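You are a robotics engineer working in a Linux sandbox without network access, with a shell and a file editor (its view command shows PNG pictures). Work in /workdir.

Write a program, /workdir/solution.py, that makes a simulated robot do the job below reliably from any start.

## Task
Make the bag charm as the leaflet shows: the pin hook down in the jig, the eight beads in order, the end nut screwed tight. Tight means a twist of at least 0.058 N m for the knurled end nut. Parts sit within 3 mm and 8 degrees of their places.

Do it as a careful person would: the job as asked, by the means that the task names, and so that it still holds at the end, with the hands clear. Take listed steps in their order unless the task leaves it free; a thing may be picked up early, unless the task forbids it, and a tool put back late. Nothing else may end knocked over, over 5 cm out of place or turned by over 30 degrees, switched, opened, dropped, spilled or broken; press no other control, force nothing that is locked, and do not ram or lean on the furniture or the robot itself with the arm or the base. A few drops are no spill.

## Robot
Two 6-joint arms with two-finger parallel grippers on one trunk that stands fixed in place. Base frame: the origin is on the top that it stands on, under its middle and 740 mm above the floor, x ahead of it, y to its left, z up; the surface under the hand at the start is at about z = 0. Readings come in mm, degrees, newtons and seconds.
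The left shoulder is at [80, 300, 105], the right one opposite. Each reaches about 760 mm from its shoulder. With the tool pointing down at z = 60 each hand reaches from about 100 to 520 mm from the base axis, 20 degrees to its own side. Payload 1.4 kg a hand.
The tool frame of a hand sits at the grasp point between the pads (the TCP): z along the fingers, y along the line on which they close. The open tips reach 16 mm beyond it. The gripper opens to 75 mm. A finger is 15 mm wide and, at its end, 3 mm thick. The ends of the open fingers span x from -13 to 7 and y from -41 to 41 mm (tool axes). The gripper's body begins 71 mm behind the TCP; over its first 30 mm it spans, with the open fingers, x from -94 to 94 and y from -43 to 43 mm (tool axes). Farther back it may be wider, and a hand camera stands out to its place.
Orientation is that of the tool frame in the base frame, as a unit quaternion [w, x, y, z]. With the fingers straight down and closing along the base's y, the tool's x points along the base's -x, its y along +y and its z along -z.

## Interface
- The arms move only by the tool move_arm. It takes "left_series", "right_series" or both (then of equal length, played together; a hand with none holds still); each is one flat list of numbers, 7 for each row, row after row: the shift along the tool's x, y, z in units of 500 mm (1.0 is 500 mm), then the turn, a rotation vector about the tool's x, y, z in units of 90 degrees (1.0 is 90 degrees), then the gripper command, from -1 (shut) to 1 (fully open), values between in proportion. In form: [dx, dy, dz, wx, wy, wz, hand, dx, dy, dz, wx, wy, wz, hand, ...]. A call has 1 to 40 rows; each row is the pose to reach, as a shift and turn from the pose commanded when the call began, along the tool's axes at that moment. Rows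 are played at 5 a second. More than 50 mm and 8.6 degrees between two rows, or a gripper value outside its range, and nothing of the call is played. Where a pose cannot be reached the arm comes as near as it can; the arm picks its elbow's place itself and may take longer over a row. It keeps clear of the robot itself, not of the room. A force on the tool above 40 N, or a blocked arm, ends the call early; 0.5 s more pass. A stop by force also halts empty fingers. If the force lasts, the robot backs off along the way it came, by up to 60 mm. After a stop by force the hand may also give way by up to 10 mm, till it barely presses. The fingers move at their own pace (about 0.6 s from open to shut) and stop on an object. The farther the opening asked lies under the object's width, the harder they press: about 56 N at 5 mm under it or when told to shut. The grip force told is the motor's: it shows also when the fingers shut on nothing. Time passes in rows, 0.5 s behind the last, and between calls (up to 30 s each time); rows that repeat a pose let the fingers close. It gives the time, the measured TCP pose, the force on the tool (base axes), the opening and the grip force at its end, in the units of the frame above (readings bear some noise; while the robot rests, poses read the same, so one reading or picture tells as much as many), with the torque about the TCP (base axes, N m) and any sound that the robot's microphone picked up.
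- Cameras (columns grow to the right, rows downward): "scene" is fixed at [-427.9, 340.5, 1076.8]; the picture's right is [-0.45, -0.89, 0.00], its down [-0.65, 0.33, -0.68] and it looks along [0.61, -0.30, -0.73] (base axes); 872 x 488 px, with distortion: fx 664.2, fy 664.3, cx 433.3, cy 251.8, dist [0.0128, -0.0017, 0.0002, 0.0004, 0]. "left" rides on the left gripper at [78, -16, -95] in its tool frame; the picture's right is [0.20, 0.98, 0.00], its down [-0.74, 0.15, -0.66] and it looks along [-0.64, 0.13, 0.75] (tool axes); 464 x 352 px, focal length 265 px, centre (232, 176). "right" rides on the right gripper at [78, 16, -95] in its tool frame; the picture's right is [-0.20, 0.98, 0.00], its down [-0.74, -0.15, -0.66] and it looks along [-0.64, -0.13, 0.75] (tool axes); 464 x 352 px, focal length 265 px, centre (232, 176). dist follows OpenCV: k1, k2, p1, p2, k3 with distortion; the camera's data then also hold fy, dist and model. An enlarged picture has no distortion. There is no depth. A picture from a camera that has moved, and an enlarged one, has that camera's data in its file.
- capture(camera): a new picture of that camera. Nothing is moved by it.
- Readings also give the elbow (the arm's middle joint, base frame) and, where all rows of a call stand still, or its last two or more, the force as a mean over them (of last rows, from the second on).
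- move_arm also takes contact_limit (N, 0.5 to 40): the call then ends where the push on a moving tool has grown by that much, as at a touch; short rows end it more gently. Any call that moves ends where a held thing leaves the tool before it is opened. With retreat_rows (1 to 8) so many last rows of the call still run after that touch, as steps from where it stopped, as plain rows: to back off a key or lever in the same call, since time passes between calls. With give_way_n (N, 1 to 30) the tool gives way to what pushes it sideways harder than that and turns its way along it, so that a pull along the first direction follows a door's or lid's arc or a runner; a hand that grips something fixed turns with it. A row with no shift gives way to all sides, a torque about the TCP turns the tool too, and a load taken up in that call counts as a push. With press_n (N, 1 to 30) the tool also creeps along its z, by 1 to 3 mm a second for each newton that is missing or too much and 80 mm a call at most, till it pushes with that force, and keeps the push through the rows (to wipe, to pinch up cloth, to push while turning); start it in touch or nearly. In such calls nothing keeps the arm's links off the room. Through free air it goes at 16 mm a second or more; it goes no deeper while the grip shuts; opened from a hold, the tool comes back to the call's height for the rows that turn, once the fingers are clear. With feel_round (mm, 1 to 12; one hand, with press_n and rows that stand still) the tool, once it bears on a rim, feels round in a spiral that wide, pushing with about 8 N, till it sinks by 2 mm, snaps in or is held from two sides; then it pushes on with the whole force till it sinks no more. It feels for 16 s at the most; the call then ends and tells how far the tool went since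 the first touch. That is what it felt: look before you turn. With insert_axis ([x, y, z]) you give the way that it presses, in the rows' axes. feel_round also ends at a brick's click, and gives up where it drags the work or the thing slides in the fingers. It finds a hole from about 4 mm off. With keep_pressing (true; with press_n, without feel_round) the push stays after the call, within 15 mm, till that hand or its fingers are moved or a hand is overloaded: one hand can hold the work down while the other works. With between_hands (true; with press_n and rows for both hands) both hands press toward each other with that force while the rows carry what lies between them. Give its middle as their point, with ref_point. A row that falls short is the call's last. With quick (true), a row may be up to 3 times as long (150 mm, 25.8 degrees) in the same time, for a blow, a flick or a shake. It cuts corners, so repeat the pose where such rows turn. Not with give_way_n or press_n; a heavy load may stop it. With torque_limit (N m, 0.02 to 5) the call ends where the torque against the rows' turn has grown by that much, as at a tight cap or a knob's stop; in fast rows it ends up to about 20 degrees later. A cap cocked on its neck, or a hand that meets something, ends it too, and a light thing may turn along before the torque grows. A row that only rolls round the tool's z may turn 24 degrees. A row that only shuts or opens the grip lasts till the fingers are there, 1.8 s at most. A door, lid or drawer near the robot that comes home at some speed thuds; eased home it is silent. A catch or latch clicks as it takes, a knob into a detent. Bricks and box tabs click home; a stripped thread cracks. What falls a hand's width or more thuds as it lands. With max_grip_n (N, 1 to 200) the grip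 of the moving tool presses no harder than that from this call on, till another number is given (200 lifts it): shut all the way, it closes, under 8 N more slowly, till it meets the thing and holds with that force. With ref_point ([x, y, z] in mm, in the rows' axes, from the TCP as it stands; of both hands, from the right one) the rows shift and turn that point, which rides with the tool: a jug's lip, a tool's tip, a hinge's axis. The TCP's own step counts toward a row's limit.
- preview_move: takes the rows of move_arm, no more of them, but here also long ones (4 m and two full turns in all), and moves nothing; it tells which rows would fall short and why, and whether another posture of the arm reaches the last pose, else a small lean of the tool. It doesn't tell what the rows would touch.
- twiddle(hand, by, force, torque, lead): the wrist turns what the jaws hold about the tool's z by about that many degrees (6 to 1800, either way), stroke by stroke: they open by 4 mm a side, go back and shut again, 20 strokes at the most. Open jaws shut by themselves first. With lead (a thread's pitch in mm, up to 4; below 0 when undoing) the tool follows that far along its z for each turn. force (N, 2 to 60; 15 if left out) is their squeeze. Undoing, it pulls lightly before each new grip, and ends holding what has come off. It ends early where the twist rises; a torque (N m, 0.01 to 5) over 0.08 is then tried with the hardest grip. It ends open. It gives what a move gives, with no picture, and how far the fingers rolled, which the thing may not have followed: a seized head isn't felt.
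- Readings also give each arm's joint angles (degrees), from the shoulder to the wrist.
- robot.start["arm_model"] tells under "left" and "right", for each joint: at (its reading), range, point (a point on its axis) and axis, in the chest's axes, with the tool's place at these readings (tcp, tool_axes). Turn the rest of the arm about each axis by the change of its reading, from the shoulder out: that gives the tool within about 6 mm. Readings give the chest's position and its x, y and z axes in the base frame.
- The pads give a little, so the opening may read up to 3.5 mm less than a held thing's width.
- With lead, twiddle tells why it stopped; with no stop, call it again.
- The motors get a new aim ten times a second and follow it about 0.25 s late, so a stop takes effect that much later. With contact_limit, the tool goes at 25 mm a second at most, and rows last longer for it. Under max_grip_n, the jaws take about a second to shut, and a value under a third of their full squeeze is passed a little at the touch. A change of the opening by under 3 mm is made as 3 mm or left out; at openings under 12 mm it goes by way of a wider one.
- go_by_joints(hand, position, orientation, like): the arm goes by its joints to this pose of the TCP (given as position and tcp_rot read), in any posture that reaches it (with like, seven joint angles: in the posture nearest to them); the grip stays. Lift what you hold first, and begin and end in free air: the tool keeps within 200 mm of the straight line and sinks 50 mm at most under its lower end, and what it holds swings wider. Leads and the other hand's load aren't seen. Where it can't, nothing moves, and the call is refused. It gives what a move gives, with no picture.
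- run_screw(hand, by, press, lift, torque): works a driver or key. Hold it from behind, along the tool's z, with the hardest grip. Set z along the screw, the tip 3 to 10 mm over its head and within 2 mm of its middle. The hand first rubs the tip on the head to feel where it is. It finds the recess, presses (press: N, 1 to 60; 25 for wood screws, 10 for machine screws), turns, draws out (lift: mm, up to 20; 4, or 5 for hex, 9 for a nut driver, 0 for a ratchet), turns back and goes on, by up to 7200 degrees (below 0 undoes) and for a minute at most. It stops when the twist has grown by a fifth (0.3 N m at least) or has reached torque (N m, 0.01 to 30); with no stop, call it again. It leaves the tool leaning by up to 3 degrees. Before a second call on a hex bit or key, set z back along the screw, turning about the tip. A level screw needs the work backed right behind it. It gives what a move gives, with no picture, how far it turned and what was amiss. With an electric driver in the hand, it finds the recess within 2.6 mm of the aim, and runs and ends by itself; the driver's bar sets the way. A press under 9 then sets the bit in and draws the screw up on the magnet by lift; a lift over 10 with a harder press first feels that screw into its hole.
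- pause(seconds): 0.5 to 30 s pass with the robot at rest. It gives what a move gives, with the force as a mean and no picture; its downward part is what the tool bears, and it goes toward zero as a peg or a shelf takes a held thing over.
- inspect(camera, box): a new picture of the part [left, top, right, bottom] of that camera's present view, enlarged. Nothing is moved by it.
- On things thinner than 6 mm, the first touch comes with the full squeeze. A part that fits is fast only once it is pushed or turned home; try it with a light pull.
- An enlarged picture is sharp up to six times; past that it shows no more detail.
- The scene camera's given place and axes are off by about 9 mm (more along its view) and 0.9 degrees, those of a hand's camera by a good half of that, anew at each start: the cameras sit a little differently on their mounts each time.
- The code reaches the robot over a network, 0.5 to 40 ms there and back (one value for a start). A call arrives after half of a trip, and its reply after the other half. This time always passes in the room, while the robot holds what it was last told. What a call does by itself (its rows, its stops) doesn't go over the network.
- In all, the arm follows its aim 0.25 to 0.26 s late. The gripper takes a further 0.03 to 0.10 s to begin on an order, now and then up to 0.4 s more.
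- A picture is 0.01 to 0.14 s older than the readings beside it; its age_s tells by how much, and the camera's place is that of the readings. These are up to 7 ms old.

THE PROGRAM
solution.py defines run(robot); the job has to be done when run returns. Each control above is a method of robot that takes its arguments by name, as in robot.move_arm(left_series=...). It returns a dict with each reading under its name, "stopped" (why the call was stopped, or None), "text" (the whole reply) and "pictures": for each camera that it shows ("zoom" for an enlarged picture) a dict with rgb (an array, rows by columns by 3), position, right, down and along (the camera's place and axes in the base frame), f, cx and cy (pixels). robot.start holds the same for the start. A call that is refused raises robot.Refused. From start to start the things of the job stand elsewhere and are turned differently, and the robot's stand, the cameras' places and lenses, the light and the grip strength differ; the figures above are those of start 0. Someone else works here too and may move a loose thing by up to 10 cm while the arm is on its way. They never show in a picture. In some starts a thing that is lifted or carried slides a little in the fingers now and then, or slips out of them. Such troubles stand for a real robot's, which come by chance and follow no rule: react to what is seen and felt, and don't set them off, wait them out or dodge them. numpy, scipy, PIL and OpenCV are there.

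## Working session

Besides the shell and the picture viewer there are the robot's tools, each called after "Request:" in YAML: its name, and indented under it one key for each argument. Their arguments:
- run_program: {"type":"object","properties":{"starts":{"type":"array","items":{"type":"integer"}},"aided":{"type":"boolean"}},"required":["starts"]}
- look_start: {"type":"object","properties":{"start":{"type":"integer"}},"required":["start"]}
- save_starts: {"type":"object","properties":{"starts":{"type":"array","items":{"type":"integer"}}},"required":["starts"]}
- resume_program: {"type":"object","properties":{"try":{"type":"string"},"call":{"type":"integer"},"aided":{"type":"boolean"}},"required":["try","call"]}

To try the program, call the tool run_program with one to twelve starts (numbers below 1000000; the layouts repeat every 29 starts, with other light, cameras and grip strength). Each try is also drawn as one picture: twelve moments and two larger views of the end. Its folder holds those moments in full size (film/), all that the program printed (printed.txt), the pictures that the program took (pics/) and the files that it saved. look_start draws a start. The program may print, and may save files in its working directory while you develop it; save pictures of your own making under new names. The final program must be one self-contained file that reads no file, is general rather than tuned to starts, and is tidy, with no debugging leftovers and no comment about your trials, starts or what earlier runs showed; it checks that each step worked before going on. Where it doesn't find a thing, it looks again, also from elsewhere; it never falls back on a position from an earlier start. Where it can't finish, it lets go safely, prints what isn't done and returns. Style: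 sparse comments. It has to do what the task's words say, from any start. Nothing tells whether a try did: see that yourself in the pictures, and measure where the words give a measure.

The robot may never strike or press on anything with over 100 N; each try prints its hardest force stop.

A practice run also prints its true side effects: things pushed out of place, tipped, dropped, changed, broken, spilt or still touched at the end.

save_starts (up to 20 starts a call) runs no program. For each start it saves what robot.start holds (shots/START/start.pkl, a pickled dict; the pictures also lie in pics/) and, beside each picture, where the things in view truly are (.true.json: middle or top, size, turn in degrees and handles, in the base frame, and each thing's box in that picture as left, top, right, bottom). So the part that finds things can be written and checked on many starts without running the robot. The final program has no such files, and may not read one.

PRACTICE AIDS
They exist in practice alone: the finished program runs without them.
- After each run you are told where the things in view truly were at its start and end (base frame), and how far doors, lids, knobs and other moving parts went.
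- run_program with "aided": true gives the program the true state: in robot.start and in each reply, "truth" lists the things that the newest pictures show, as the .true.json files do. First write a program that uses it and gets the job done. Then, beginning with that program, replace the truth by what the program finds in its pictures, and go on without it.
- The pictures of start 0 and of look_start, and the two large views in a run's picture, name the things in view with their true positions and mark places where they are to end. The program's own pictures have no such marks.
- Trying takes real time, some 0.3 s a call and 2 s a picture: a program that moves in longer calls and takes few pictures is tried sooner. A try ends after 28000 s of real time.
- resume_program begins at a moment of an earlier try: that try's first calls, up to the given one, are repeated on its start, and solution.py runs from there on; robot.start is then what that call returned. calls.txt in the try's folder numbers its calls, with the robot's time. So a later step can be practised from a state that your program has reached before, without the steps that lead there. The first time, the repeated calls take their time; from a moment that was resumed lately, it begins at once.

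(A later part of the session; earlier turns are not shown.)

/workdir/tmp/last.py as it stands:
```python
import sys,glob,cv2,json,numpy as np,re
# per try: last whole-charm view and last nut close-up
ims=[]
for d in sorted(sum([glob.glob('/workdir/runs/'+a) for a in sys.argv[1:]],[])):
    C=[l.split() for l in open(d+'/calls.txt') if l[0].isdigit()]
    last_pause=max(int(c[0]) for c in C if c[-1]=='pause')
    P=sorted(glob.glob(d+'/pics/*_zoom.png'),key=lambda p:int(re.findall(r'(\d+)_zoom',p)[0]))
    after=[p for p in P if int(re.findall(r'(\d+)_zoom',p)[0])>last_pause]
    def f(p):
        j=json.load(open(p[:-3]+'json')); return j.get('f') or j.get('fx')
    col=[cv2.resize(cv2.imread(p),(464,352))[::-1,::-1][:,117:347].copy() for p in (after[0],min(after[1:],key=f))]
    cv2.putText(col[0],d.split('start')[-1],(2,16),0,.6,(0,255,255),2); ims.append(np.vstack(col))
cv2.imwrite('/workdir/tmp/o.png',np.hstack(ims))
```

View /workdir/tmp/o.png

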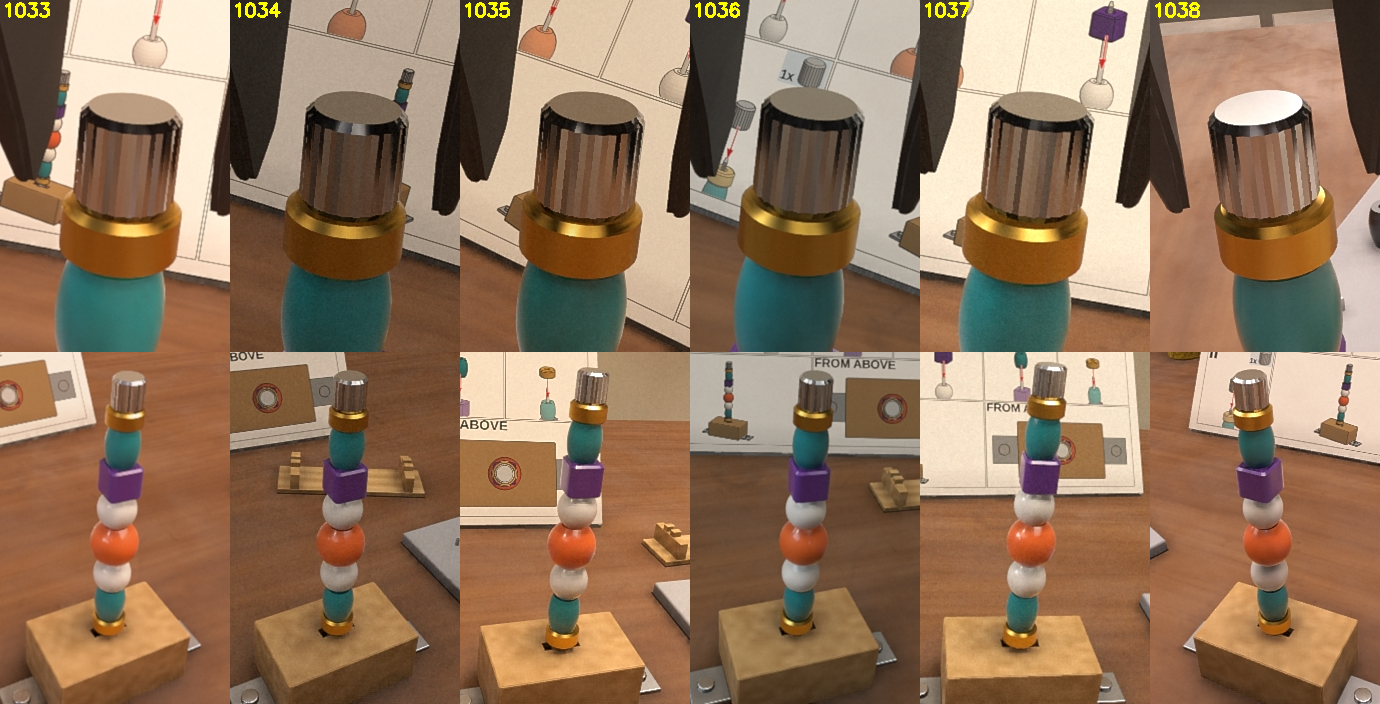

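Request:
run_program:
  starts: [1044,1077,1052,1054,1039,1042]

```text
start 1044: the program ran to its end; ended at 1282 s after 879 calls; force stops 0; side effects: none; picture: runs/070_start1044/film.png
truly, at the start (base frame, mm): charm pin middle [513.0, -126.0, 22.0], turned 42.0 degrees; gold disc bead middle [297.0, 64.0, 5.0], turned 33.0 degrees; teal barrel bead middle [367.0, -44.0, 10.0], turned 24.0 degrees; white round bead middle [341.0, 99.0, 9.0], turned -124.0 degrees; large orange bead middle [261.0, 36.0, 12.0], turned 29.0 degrees; white round bead middle [153.0, -82.0, 9.0], turned 107.0 degrees; purple cube bead middle [248.0, 176.0, 9.0], turned -154.0 degrees; teal barrel bead middle [287.0, -13.0, 10.0], turned 165.0 degrees; gold disc bead middle [379.0, -306.0, 5.0], turned 104.0 degrees; knurled end nut middle [142.0, -144.0, 8.0], turned 174.0 degrees; bead board middle [385.0, -166.0, 8.0], turned -45.0 degrees; pink round bead middle [407.0, -145.0, 19.0], turned -45.0 degrees; leaflet middle [399.0, 274.0, 133.0], turned -52.0 degrees; pin rest middle [516.0, -128.0, 13.0], turned -48.0 degrees; sealed bead jar middle [276.0, 544.0, 40.0], turned -36.0 degrees; green cube bead middle [99.0, 163.0, 19.0], turned -45.0 degrees
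truly, at the end (base frame, mm): charm pin middle [233.0, -49.0, 93.0], turned 134.0 degrees; gold disc bead middle [233.0, -50.0, 41.0], turned 89.0 degrees; teal barrel bead middle [233.0, -50.0, 152.0], turned -50.0 degrees; white round bead middle [233.0, -49.0, 75.0], turned -47.0 degrees; large orange bead middle [233.0, -49.0, 95.0], turned -38.0 degrees; white round bead middle [233.0, -49.0, 116.0], turned 133.0 degrees; purple cube bead middle [233.0, -49.0, 133.0], turned 132.0 degrees; teal barrel bead middle [233.0, -49.0, 56.0], turned 122.0 degrees; gold disc bead middle [233.0, -50.0, 166.0], turned 128.0 degrees; knurled end nut middle [233.0, -49.0, 178.0], turned 110.0 degrees; sealed bead jar middle [276.0, 544.0, 40.0], turned -36.0 degrees; sealed bead jar middle [226.0, 622.0, 40.0], turned -45.0 degrees; leaflet middle [399.0, 274.0, 133.0], turned -52.0 degrees; green cube bead middle [99.0, 163.0, 19.0], turned -45.0 degrees; bead board middle [117.0, 103.0, 8.0], turned -45.0 degrees; bead board middle [385.0, -166.0, 8.0], turned -45.0 degrees
The nut is seated and holds a twist of 0.11 N m.
Trying again, as the nut may have eased.
The nut is seated and holds a twist of 0.19 N m.
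The charm is made.

start 1077: the program ran to its end; ended at 1390 s after 880 calls; force stops 0; side effects: none; picture: runs/070_start1077/film.png
truly, at the start (base frame, mm): charm pin middle [428.0, -34.0, 22.0], turned -2.0 degrees; gold disc bead middle [241.0, 207.0, 5.0], turned -151.0 degrees; teal barrel bead middle [405.0, 166.0, 10.0], turned 170.0 degrees; white round bead middle [203.0, 403.0, 9.0], turned 9.0 degrees; large orange bead middle [134.0, -11.0, 12.0], turned 4.0 degrees; white round bead middle [373.0, 95.0, 9.0], turned 38.0 degrees; purple cube bead middle [172.0, 104.0, 9.0], turned 148.0 degrees; teal barrel bead middle [304.0, 300.0, 20.0], turned -38.0 degrees; gold disc bead middle [291.0, -139.0, 16.0], turned -95.0 degrees; knurled end nut middle [251.0, 47.0, 8.0], turned 66.0 degrees; bead board middle [345.0, 335.0, 8.0], turned -88.0 degrees; black barrel bead middle [315.0, 334.0, 20.0], turned -88.0 degrees; green cube bead middle [373.0, 391.0, 19.0], turned -88.0 degrees; leaflet middle [614.0, 163.0, 133.0], turned -91.0 degrees; pink round bead middle [345.0, -79.0, 19.0], turned -82.0 degrees; bead board middle [316.0, -83.0, 8.0], turned -82.0 degrees
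truly, at the end (base frame, mm): charm pin middle [280.0, 150.0, 93.0], turned -92.0 degrees; gold disc bead middle [280.0, 151.0, 42.0], turned -18.0 degrees; teal barrel bead middle [280.0, 150.0, 56.0], turned -114.0 degrees; white round bead middle [280.0, 151.0, 116.0], turned -132.0 degrees; large orange bead middle [280.0, 151.0, 95.0], turned 107.0 degrees; white round bead middle [280.0, 151.0, 75.0], turned 104.0 degrees; purple cube bead middle [280.0, 151.0, 133.0], turned -93.0 degrees; teal barrel bead middle [280.0, 151.0, 152.0], turned -5.0 degrees; gold disc bead middle [280.0, 151.0, 166.0], turned 22.0 degrees; knurled end nut middle [280.0, 151.0, 178.0], turned -15.0 degrees; black barrel bead middle [315.0, 334.0, 20.0], turned -88.0 degrees; green cube bead middle [373.0, 391.0, 19.0], turned -88.0 degrees; bead board middle [345.0, 335.0, 8.0], turned -88.0 degrees; bead board middle [316.0, -95.0, 8.0], turned -85.0 degrees
Trying again, as the gold part is not where it was.
The nut is seated and holds a twist of 0.17 N m.
The charm is made.

start 1052: the program ran to its end; ended at 1840 s after 1242 calls; force stops 0; side effects: none; picture: runs/070_start1052/film.png
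truly, at the start (base frame, mm): charm pin middle [328.0, -303.0, 22.0], turned 0.0 degrees; gold disc bead middle [304.0, -134.0, 5.0], turned 22.0 degrees; teal barrel bead middle [251.0, -154.0, 10.0], turned -70.0 degrees; white round bead middle [389.0, 20.0, 9.0], turned -146.0 degrees; large orange bead middle [91.0, -158.0, 12.0], turned 115.0 degrees; white round bead middle [101.0, -88.0, 9.0], turned -111.0 degrees; purple cube bead middle [90.0, -44.0, 9.0], turned 175.0 degrees; teal barrel bead middle [107.0, 33.0, 10.0], turned -175.0 degrees; gold disc bead middle [366.0, -118.0, 5.0], turned 90.0 degrees; knurled end nut middle [22.0, -197.0, 8.0], turned 11.0 degrees; pin rest middle [329.0, -306.0, 13.0], turned -90.0 degrees; leaflet middle [550.0, -214.0, 133.0], turned -94.0 degrees; pink round bead middle [235.0, -290.0, 19.0], turned -90.0 degrees; bead board middle [205.0, -290.0, 8.0], turned -90.0 degrees; sealed bead jar middle [630.0, 290.0, 40.0], turned -81.0 degrees; green cube bead middle [235.0, 145.0, 19.0], turned -90.0 degrees
truly, at the end (base frame, mm): gold disc bead middle [180.0, -99.0, 42.0], turned 125.0 degrees; teal barrel bead middle [181.0, -99.0, 152.0], turned -130.0 degrees; white round bead middle [180.0, -99.0, 75.0], turned -68.0 degrees; large orange bead middle [180.0, -100.0, 95.0], turned 26.0 degrees; white round bead middle [180.0, -99.0, 116.0], turned -171.0 degrees; purple cube bead middle [180.0, -99.0, 133.0], turned 86.0 degrees; teal barrel bead middle [180.0, -99.0, 56.0], turned 80.0 degrees; gold disc bead middle [180.0, -100.0, 166.0], turned 165.0 degrees; knurled end nut middle [180.0, -100.0, 178.0], turned -155.0 degrees; pink round bead middle [235.0, -290.0, 19.0], turned -90.0 degrees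; bead board middle [205.0, -290.0, 8.0], turned -90.0 degrees; pin rest middle [329.0, -306.0, 13.0], turned -90.0 degrees; black barrel bead middle [175.0, 90.0, 20.0], turned -90.0 degrees; bead board middle [205.0, 90.0, 8.0], turned -90.0 degrees
Trying again, as the orange part is not where it was.
Trying again, as the arm did not get to a pose.
The nut is seated and holds a twist of 0.13 N m.
Trying again, as the nut may have eased.
The nut is seated and holds a twist of 0.13 N m.
The charm is made.

start 1054: the program ran to its end; ended at 1250 s after 933 calls; force stops 0; side effects: none; picture: runs/070_start1054/film.png
truly, at the start (base frame, mm): charm pin middle [470.0, -172.0, 22.0], turned 3.0 degrees; gold disc bead middle [278.0, 391.0, 5.0], turned -173.0 degrees; teal barrel bead middle [344.0, 86.0, 10.0], turned 19.0 degrees; white round bead middle [424.0, 271.0, 9.0], turned 164.0 degrees; large orange bead middle [385.0, -26.0, 12.0], turned -145.0 degrees; white round bead middle [472.0, 91.0, 9.0], turned -99.0 degrees; purple cube bead middle [369.0, 22.0, 9.0], turned 125.0 degrees; teal barrel bead middle [147.0, 330.0, 10.0], turned 22.0 degrees; gold disc bead middle [291.0, -97.0, 15.0], turned 177.0 degrees; knurled end nut middle [393.0, 112.0, 8.0], turned 31.0 degrees; green cube bead middle [335.0, 295.0, 19.0], turned -90.0 degrees; bead board middle [305.0, 240.0, 8.0], turned -90.0 degrees; black barrel bead middle [275.0, 240.0, 20.0], turned -90.0 degrees; pin rest middle [470.0, -175.0, 13.0], turned -87.0 degrees; pink round bead middle [320.0, -152.0, 19.0], turned -71.0 degrees; bead board middle [292.0, -162.0, 8.0], turned -71.0 degrees
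truly, at the end (base frame, mm): charm pin middle [280.0, 50.0, 93.0], turned 89.0 degrees; gold disc bead middle [280.0, 50.0, 166.0], turned 165.0 degrees; teal barrel bead middle [281.0, 50.0, 56.0], turned -12.0 degrees; white round bead middle [280.0, 50.0, 75.0], turned -175.0 degrees; large orange bead middle [280.0, 50.0, 95.0], turned -108.0 degrees; white round bead middle [280.0, 50.0, 116.0], turned -86.0 degrees; purple cube bead middle [280.0, 50.0, 133.0], turned -178.0 degrees; teal barrel bead middle [280.0, 50.0, 152.0], turned 21.0 degrees; gold disc bead middle [281.0, 50.0, 42.0], turned -102.0 degrees; knurled end nut middle [280.0, 50.0, 178.0], turned -16.0 degrees; green cube bead middle [335.0, 295.0, 19.0], turned -90.0 degrees; black barrel bead middle [275.0, 240.0, 20.0], turned -90.0 degrees; bead board middle [305.0, 240.0, 8.0], turned -90.0 degrees; bead board middle [292.0, -162.0, 8.0], turned -71.0 degrees; pink round bead middle [320.0, -152.0, 19.0], turned -71.0 degrees
The nut is seated and holds a twist of 0.21 N m.
The charm is made.

start 1039: the program ran to its end; ended at 1127 s after 861 calls; force stops 0; side effects: none; picture: runs/070_start1039/film.png
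truly, at the start (base frame, mm): charm pin middle [591.0, -261.0, 22.0], turned 30.0 degrees; gold disc bead middle [-21.0, -133.0, 5.0], turned 10.0 degrees; teal barrel bead middle [245.0, -310.0, 10.0], turned 22.0 degrees; white round bead middle [269.0, -63.0, 19.0], turned 5.0 degrees; large orange bead middle [344.0, -85.0, 12.0], turned -17.0 degrees; white round bead middle [485.0, -70.0, 9.0], turned -126.0 degrees; purple cube bead middle [108.0, -141.0, 9.0], turned -82.0 degrees; teal barrel bead middle [316.0, 122.0, 10.0], turned -119.0 degrees; gold disc bead middle [363.0, -485.0, 5.0], turned 67.0 degrees; knurled end nut middle [363.0, -25.0, 8.0], turned -144.0 degrees; pink round bead middle [477.0, -286.0, 19.0], turned -45.0 degrees; bead board middle [456.0, -308.0, 8.0], turned -45.0 degrees; sealed bead jar middle [346.0, 403.0, 40.0], turned -36.0 degrees; sealed bead jar middle [297.0, 481.0, 40.0], turned -45.0 degrees; pin rest middle [593.0, -264.0, 13.0], turned -60.0 degrees; leaflet middle [600.0, 18.0, 133.0], turned -48.0 degrees
truly, at the end (base frame, mm): charm pin middle [304.0, -191.0, 93.0], turned -43.0 degrees; gold disc bead middle [305.0, -191.0, 166.0], turned -61.0 degrees; teal barrel bead middle [305.0, -191.0, 152.0], turned 104.0 degrees; white round bead middle [305.0, -191.0, 116.0], turned -13.0 degrees; large orange bead middle [305.0, -191.0, 95.0], turned 3.0 degrees; white round bead middle [305.0, -191.0, 75.0], turned 172.0 degrees; purple cube bead middle [304.0, -191.0, 133.0], turned -46.0 degrees; teal barrel bead middle [305.0, -191.0, 56.0], turned -110.0 degrees; gold disc bead middle [305.0, -190.0, 41.0], turned 56.0 degrees; knurled end nut middle [304.0, -191.0, 178.0], turned -149.0 degrees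; sealed bead jar middle [346.0, 403.0, 40.0], turned -36.0 degrees; bead board middle [456.0, -308.0, 8.0], turned -45.0 degrees; pink round bead middle [477.0, -286.0, 19.0], turned -45.0 degrees; black barrel bead middle [166.0, -60.0, 20.0], turned -45.0 degrees
The nut is seated and holds a twist of 0.12 N m.
The charm is made.

start 1042: the program ran to its end; ended at 1059 s after 800 calls; force stops 0; side effects: none; picture: runs/070_start1042/film.png
truly, at the start (base frame, mm): charm pin middle [409.0, -98.0, 22.0], turned -8.0 degrees; gold disc bead middle [138.0, -37.0, 5.0], turned 92.0 degrees; teal barrel bead middle [490.0, 158.0, 10.0], turned -73.0 degrees; white round bead middle [109.0, 106.0, 9.0], turned -151.0 degrees; large orange bead middle [484.0, 6.0, 12.0], turned -174.0 degrees; white round bead middle [194.0, -55.0, 9.0], turned 120.0 degrees; purple cube bead middle [355.0, 15.0, 9.0], turned -107.0 degrees; teal barrel bead middle [420.0, 41.0, 10.0], turned -1.0 degrees; gold disc bead middle [198.0, -197.0, 5.0], turned 96.0 degrees; knurled end nut middle [353.0, -38.0, 8.0], turned -115.0 degrees; green cube bead middle [335.0, 245.0, 19.0], turned -90.0 degrees; bead board middle [305.0, 190.0, 8.0], turned -90.0 degrees; bead board middle [305.0, -190.0, 8.0], turned -90.0 degrees; black barrel bead middle [275.0, 190.0, 20.0], turned -90.0 degrees; pin rest middle [409.0, -101.0, 13.0], turned -98.0 degrees; leaflet middle [662.0, 64.0, 133.0], turned -94.0 degrees
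truly, at the end (base frame, mm): charm pin middle [280.0, 1.0, 93.0], turned 88.0 degrees; gold disc bead middle [280.0, 0.0, 42.0], turned 165.0 degrees; teal barrel bead middle [280.0, 1.0, 152.0], turned -103.0 degrees; white round bead middle [280.0, 1.0, 75.0], turned -88.0 degrees; large orange bead middle [280.0, 1.0, 95.0], turned 159.0 degrees; white round bead middle [280.0, 1.0, 116.0], turned 148.0 degrees; purple cube bead middle [281.0, 1.0, 133.0], turned -92.0 degrees; teal barrel bead middle [280.0, 1.0, 56.0], turned -27.0 degrees; gold disc bead middle [280.0, 2.0, 166.0], turned 161.0 degrees; knurled end nut middle [280.0, 1.0, 178.0], turned -114.0 degrees; green cube bead middle [335.0, 245.0, 19.0], turned -90.0 degrees; black barrel bead middle [275.0, 190.0, 20.0], turned -90.0 degrees; bead board middle [305.0, -190.0, 8.0], turned -90.0 degrees; bead board middle [305.0, 190.0, 8.0], turned -90.0 degrees; pink round bead middle [335.0, -190.0, 19.0], turned -90.0 degrees
The nut is seated and holds a twist of 0.19 N m.
The charm is made.
```

```bash
cd /workdir; python tmp/last.py '070_*'; cmp solution.py tmp/final_v4.py && echo same; grep -nE 'open\(|pickle|truth|imwrite|\.save|import ' solution.py; echo; grep -n '#' solution.py | grep -v -- '-----' | cut -c1-170; echo; cat runs/0{68,69,70}_*/printed.txt | sed 's/[0-9]\.[0-9]*/X/' | sort | uniq -c; grep -ho 'twist of [0-9.]*' runs/0{68,69,70}_*/printed.txt | sort | sed -n '1p;$p'
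```

```text
same
5:import itertools
6:import re
8:import cv2
9:import numpy as np
10:from scipy import ndimage
11:from scipy.optimize import least_squares
12:from scipy.spatial.transform import Rotation

163:# the camera mast and the arms' feet, as rods with a radius
166:REARED = np.array([-30, 85, -40, 0, 0]) * DEG       # a posture in which an arm swings over the other's hand
271:    # joint offsets, sag per N m, camera shift and turn, shift and tilt of the arm's foot, wrist play
377:        if self.strayed(12):    # it may still be swinging
457:# log(red / green) and log(blue / green), less those of the table top
628:# tint, tolerance, range of brightness and radius of the beads that stand out by colour
898:# the pin's origin lies under its collar, its z runs to the tip and its x across the hook
1212:WALL = 535.0        # how far behind the jig the wall runs, on the leaflet's side
1237:    gaps.append(np.sum(wrist * (spin(2, q[..., :1]) @ X), -1) - 45)     # the arm is singular over its shoulder
1511:# inward turn, radius, height, swing and tilt of the poses that each arm looks from
1694:    plain_disc = kind.name == "gold" and fit.score > 0.55   # it mirrors what is round it, so its colour varies
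1986:        short = ((np.array([[HOOK_END], [PIN_TIP]]) - station) * axes[:, 2, 2]).min(0) > -56     # of the fingers' roots
2018:    room = np.where(anyhow | (bend > 44), room.min(0), 0)   # near full stretch the arm is unsteady
2221:        if is_pin:      # each time its hook comes to lie a little flatter
2597:        bench.tight = bench.tight and abs(off) < 9 * DEG    # the nut may turn back with the cube
2638:NUT_RESTS = 4.2     # the gap under the nut before its thread takes
2641:NUT_GRIP, FIRM_GRIP, FULL_GRIP = 32, 42, 200    # N
2642:TIGHT_TWIST, AMPLE_TWIST = 0.058, 0.11          # N m
2763:        grasp.part.placed = True    # the thread may have caught, and lifting the nut would then pull the pin out

     18 The charm is made.
     21 The nut is seated and holds a twist of X N m.
      1 Trying again, as the arm did not get to a pose.
      1 Trying again, as the fingers did not shut on the gold part.
      1 Trying again, as the gold part is not where it was.
      3 Trying again, as the nut may have eased.
      1 Trying again, as the orange part is not where it was.
      3 Trying again, as the white part is not where it was.
twist of 0.11
twist of 0.22
```

View /workdir/tmp/o.png

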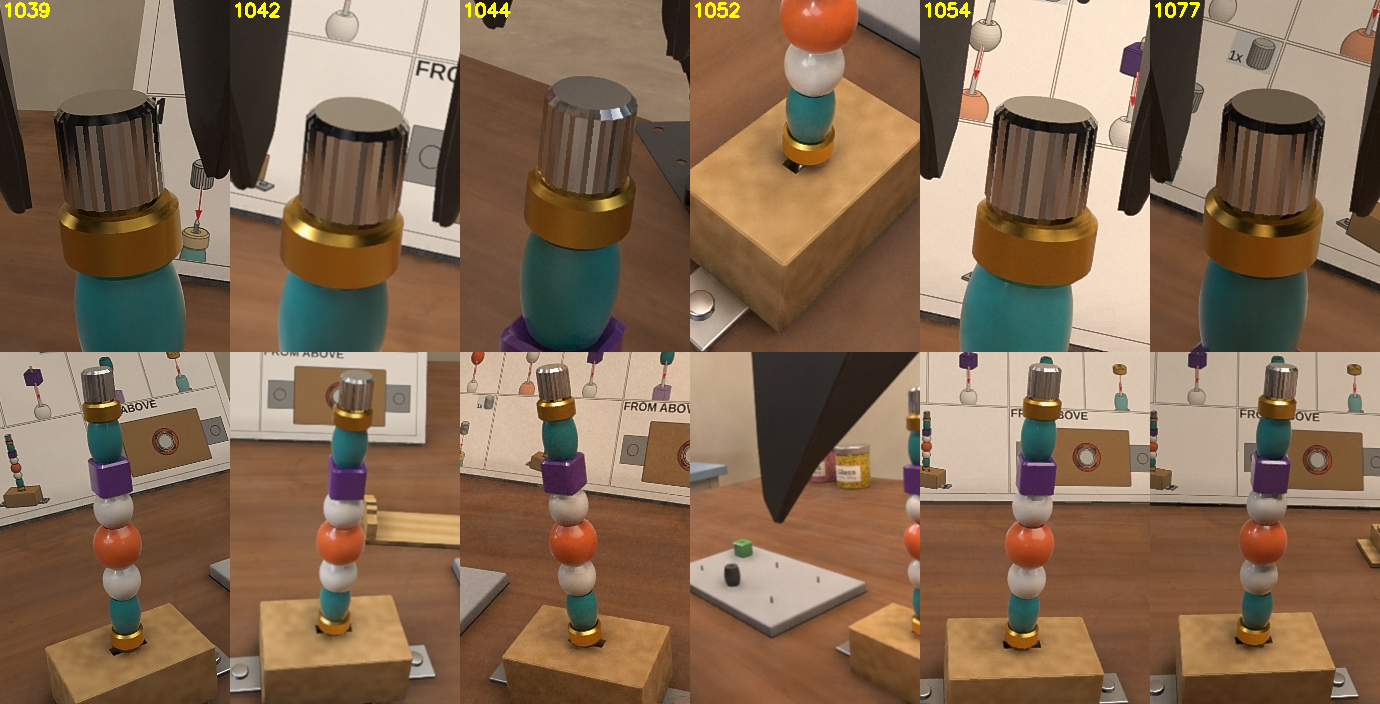

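```bash
cd /workdir; python - <<'EOF'
import glob,re,cv2,numpy as np
rows=[]
for d in ('runs/070_start1052','runs/068_start1030'):
    P=sorted(glob.glob(d+'/pics/*_zoom.png'),key=lambda p:int(re.findall(r'(\d+)_zoom',p)[0]))[-12:]
    ims=[cv2.resize(cv2.imread(p),(264,200))[::-1,::-1].copy() for p in P]
    for im,p in zip(ims,P): cv2.putText(im,d[-4:]+' '+re.findall(r'(\d+)_zoom',p)[0],(2,14),0,.5,(0,255,255),1)
    rows+=[np.hstack(ims[:6]),np.hstack(ims[6:])]
cv2.imwrite('tmp/o.png',np.vstack(rows))
EOF
```

```text
(no output)
```

View /workdir/tmp/o.png

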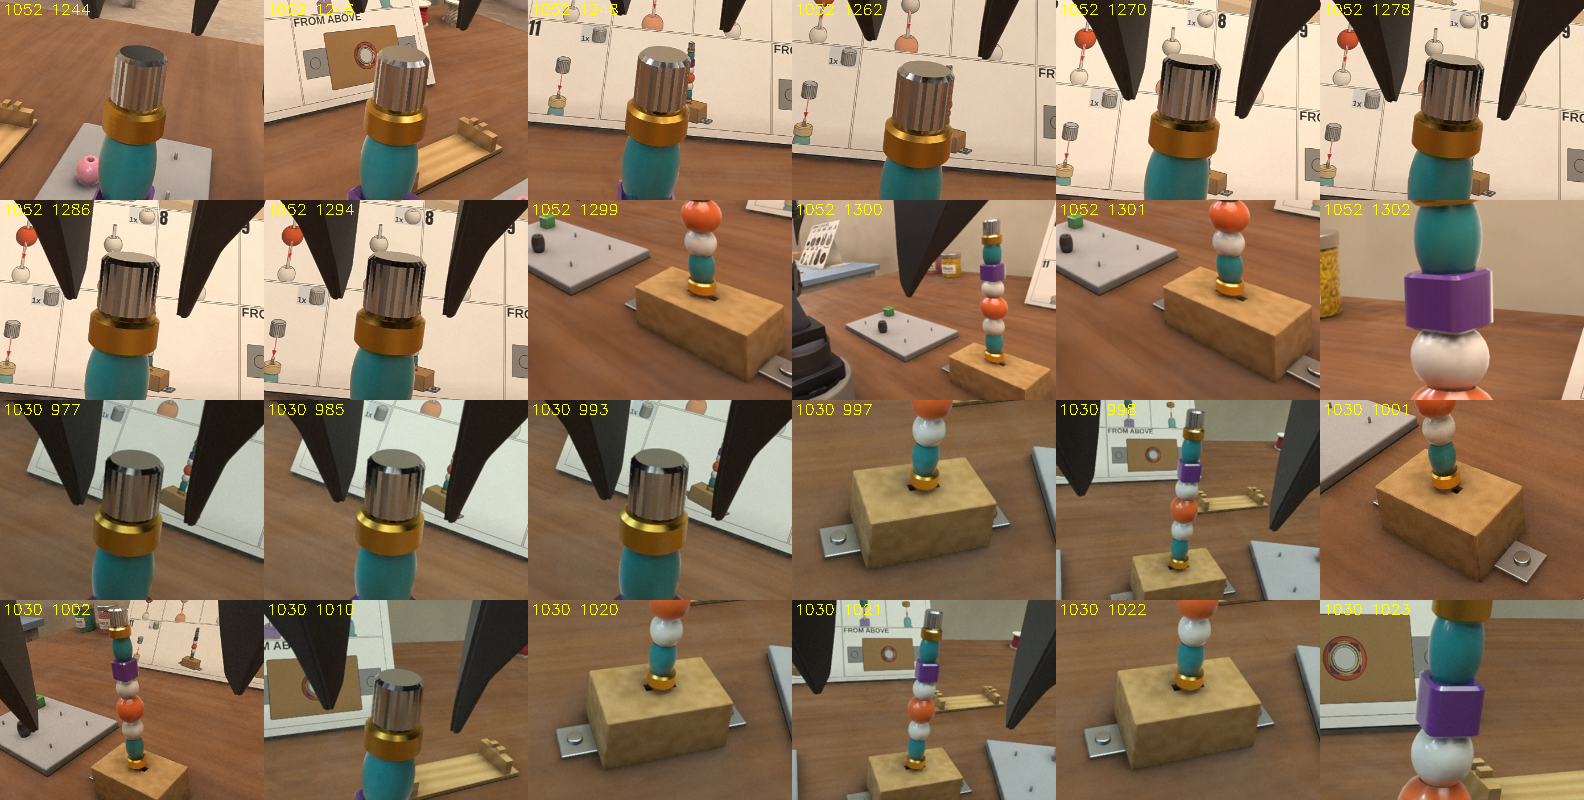

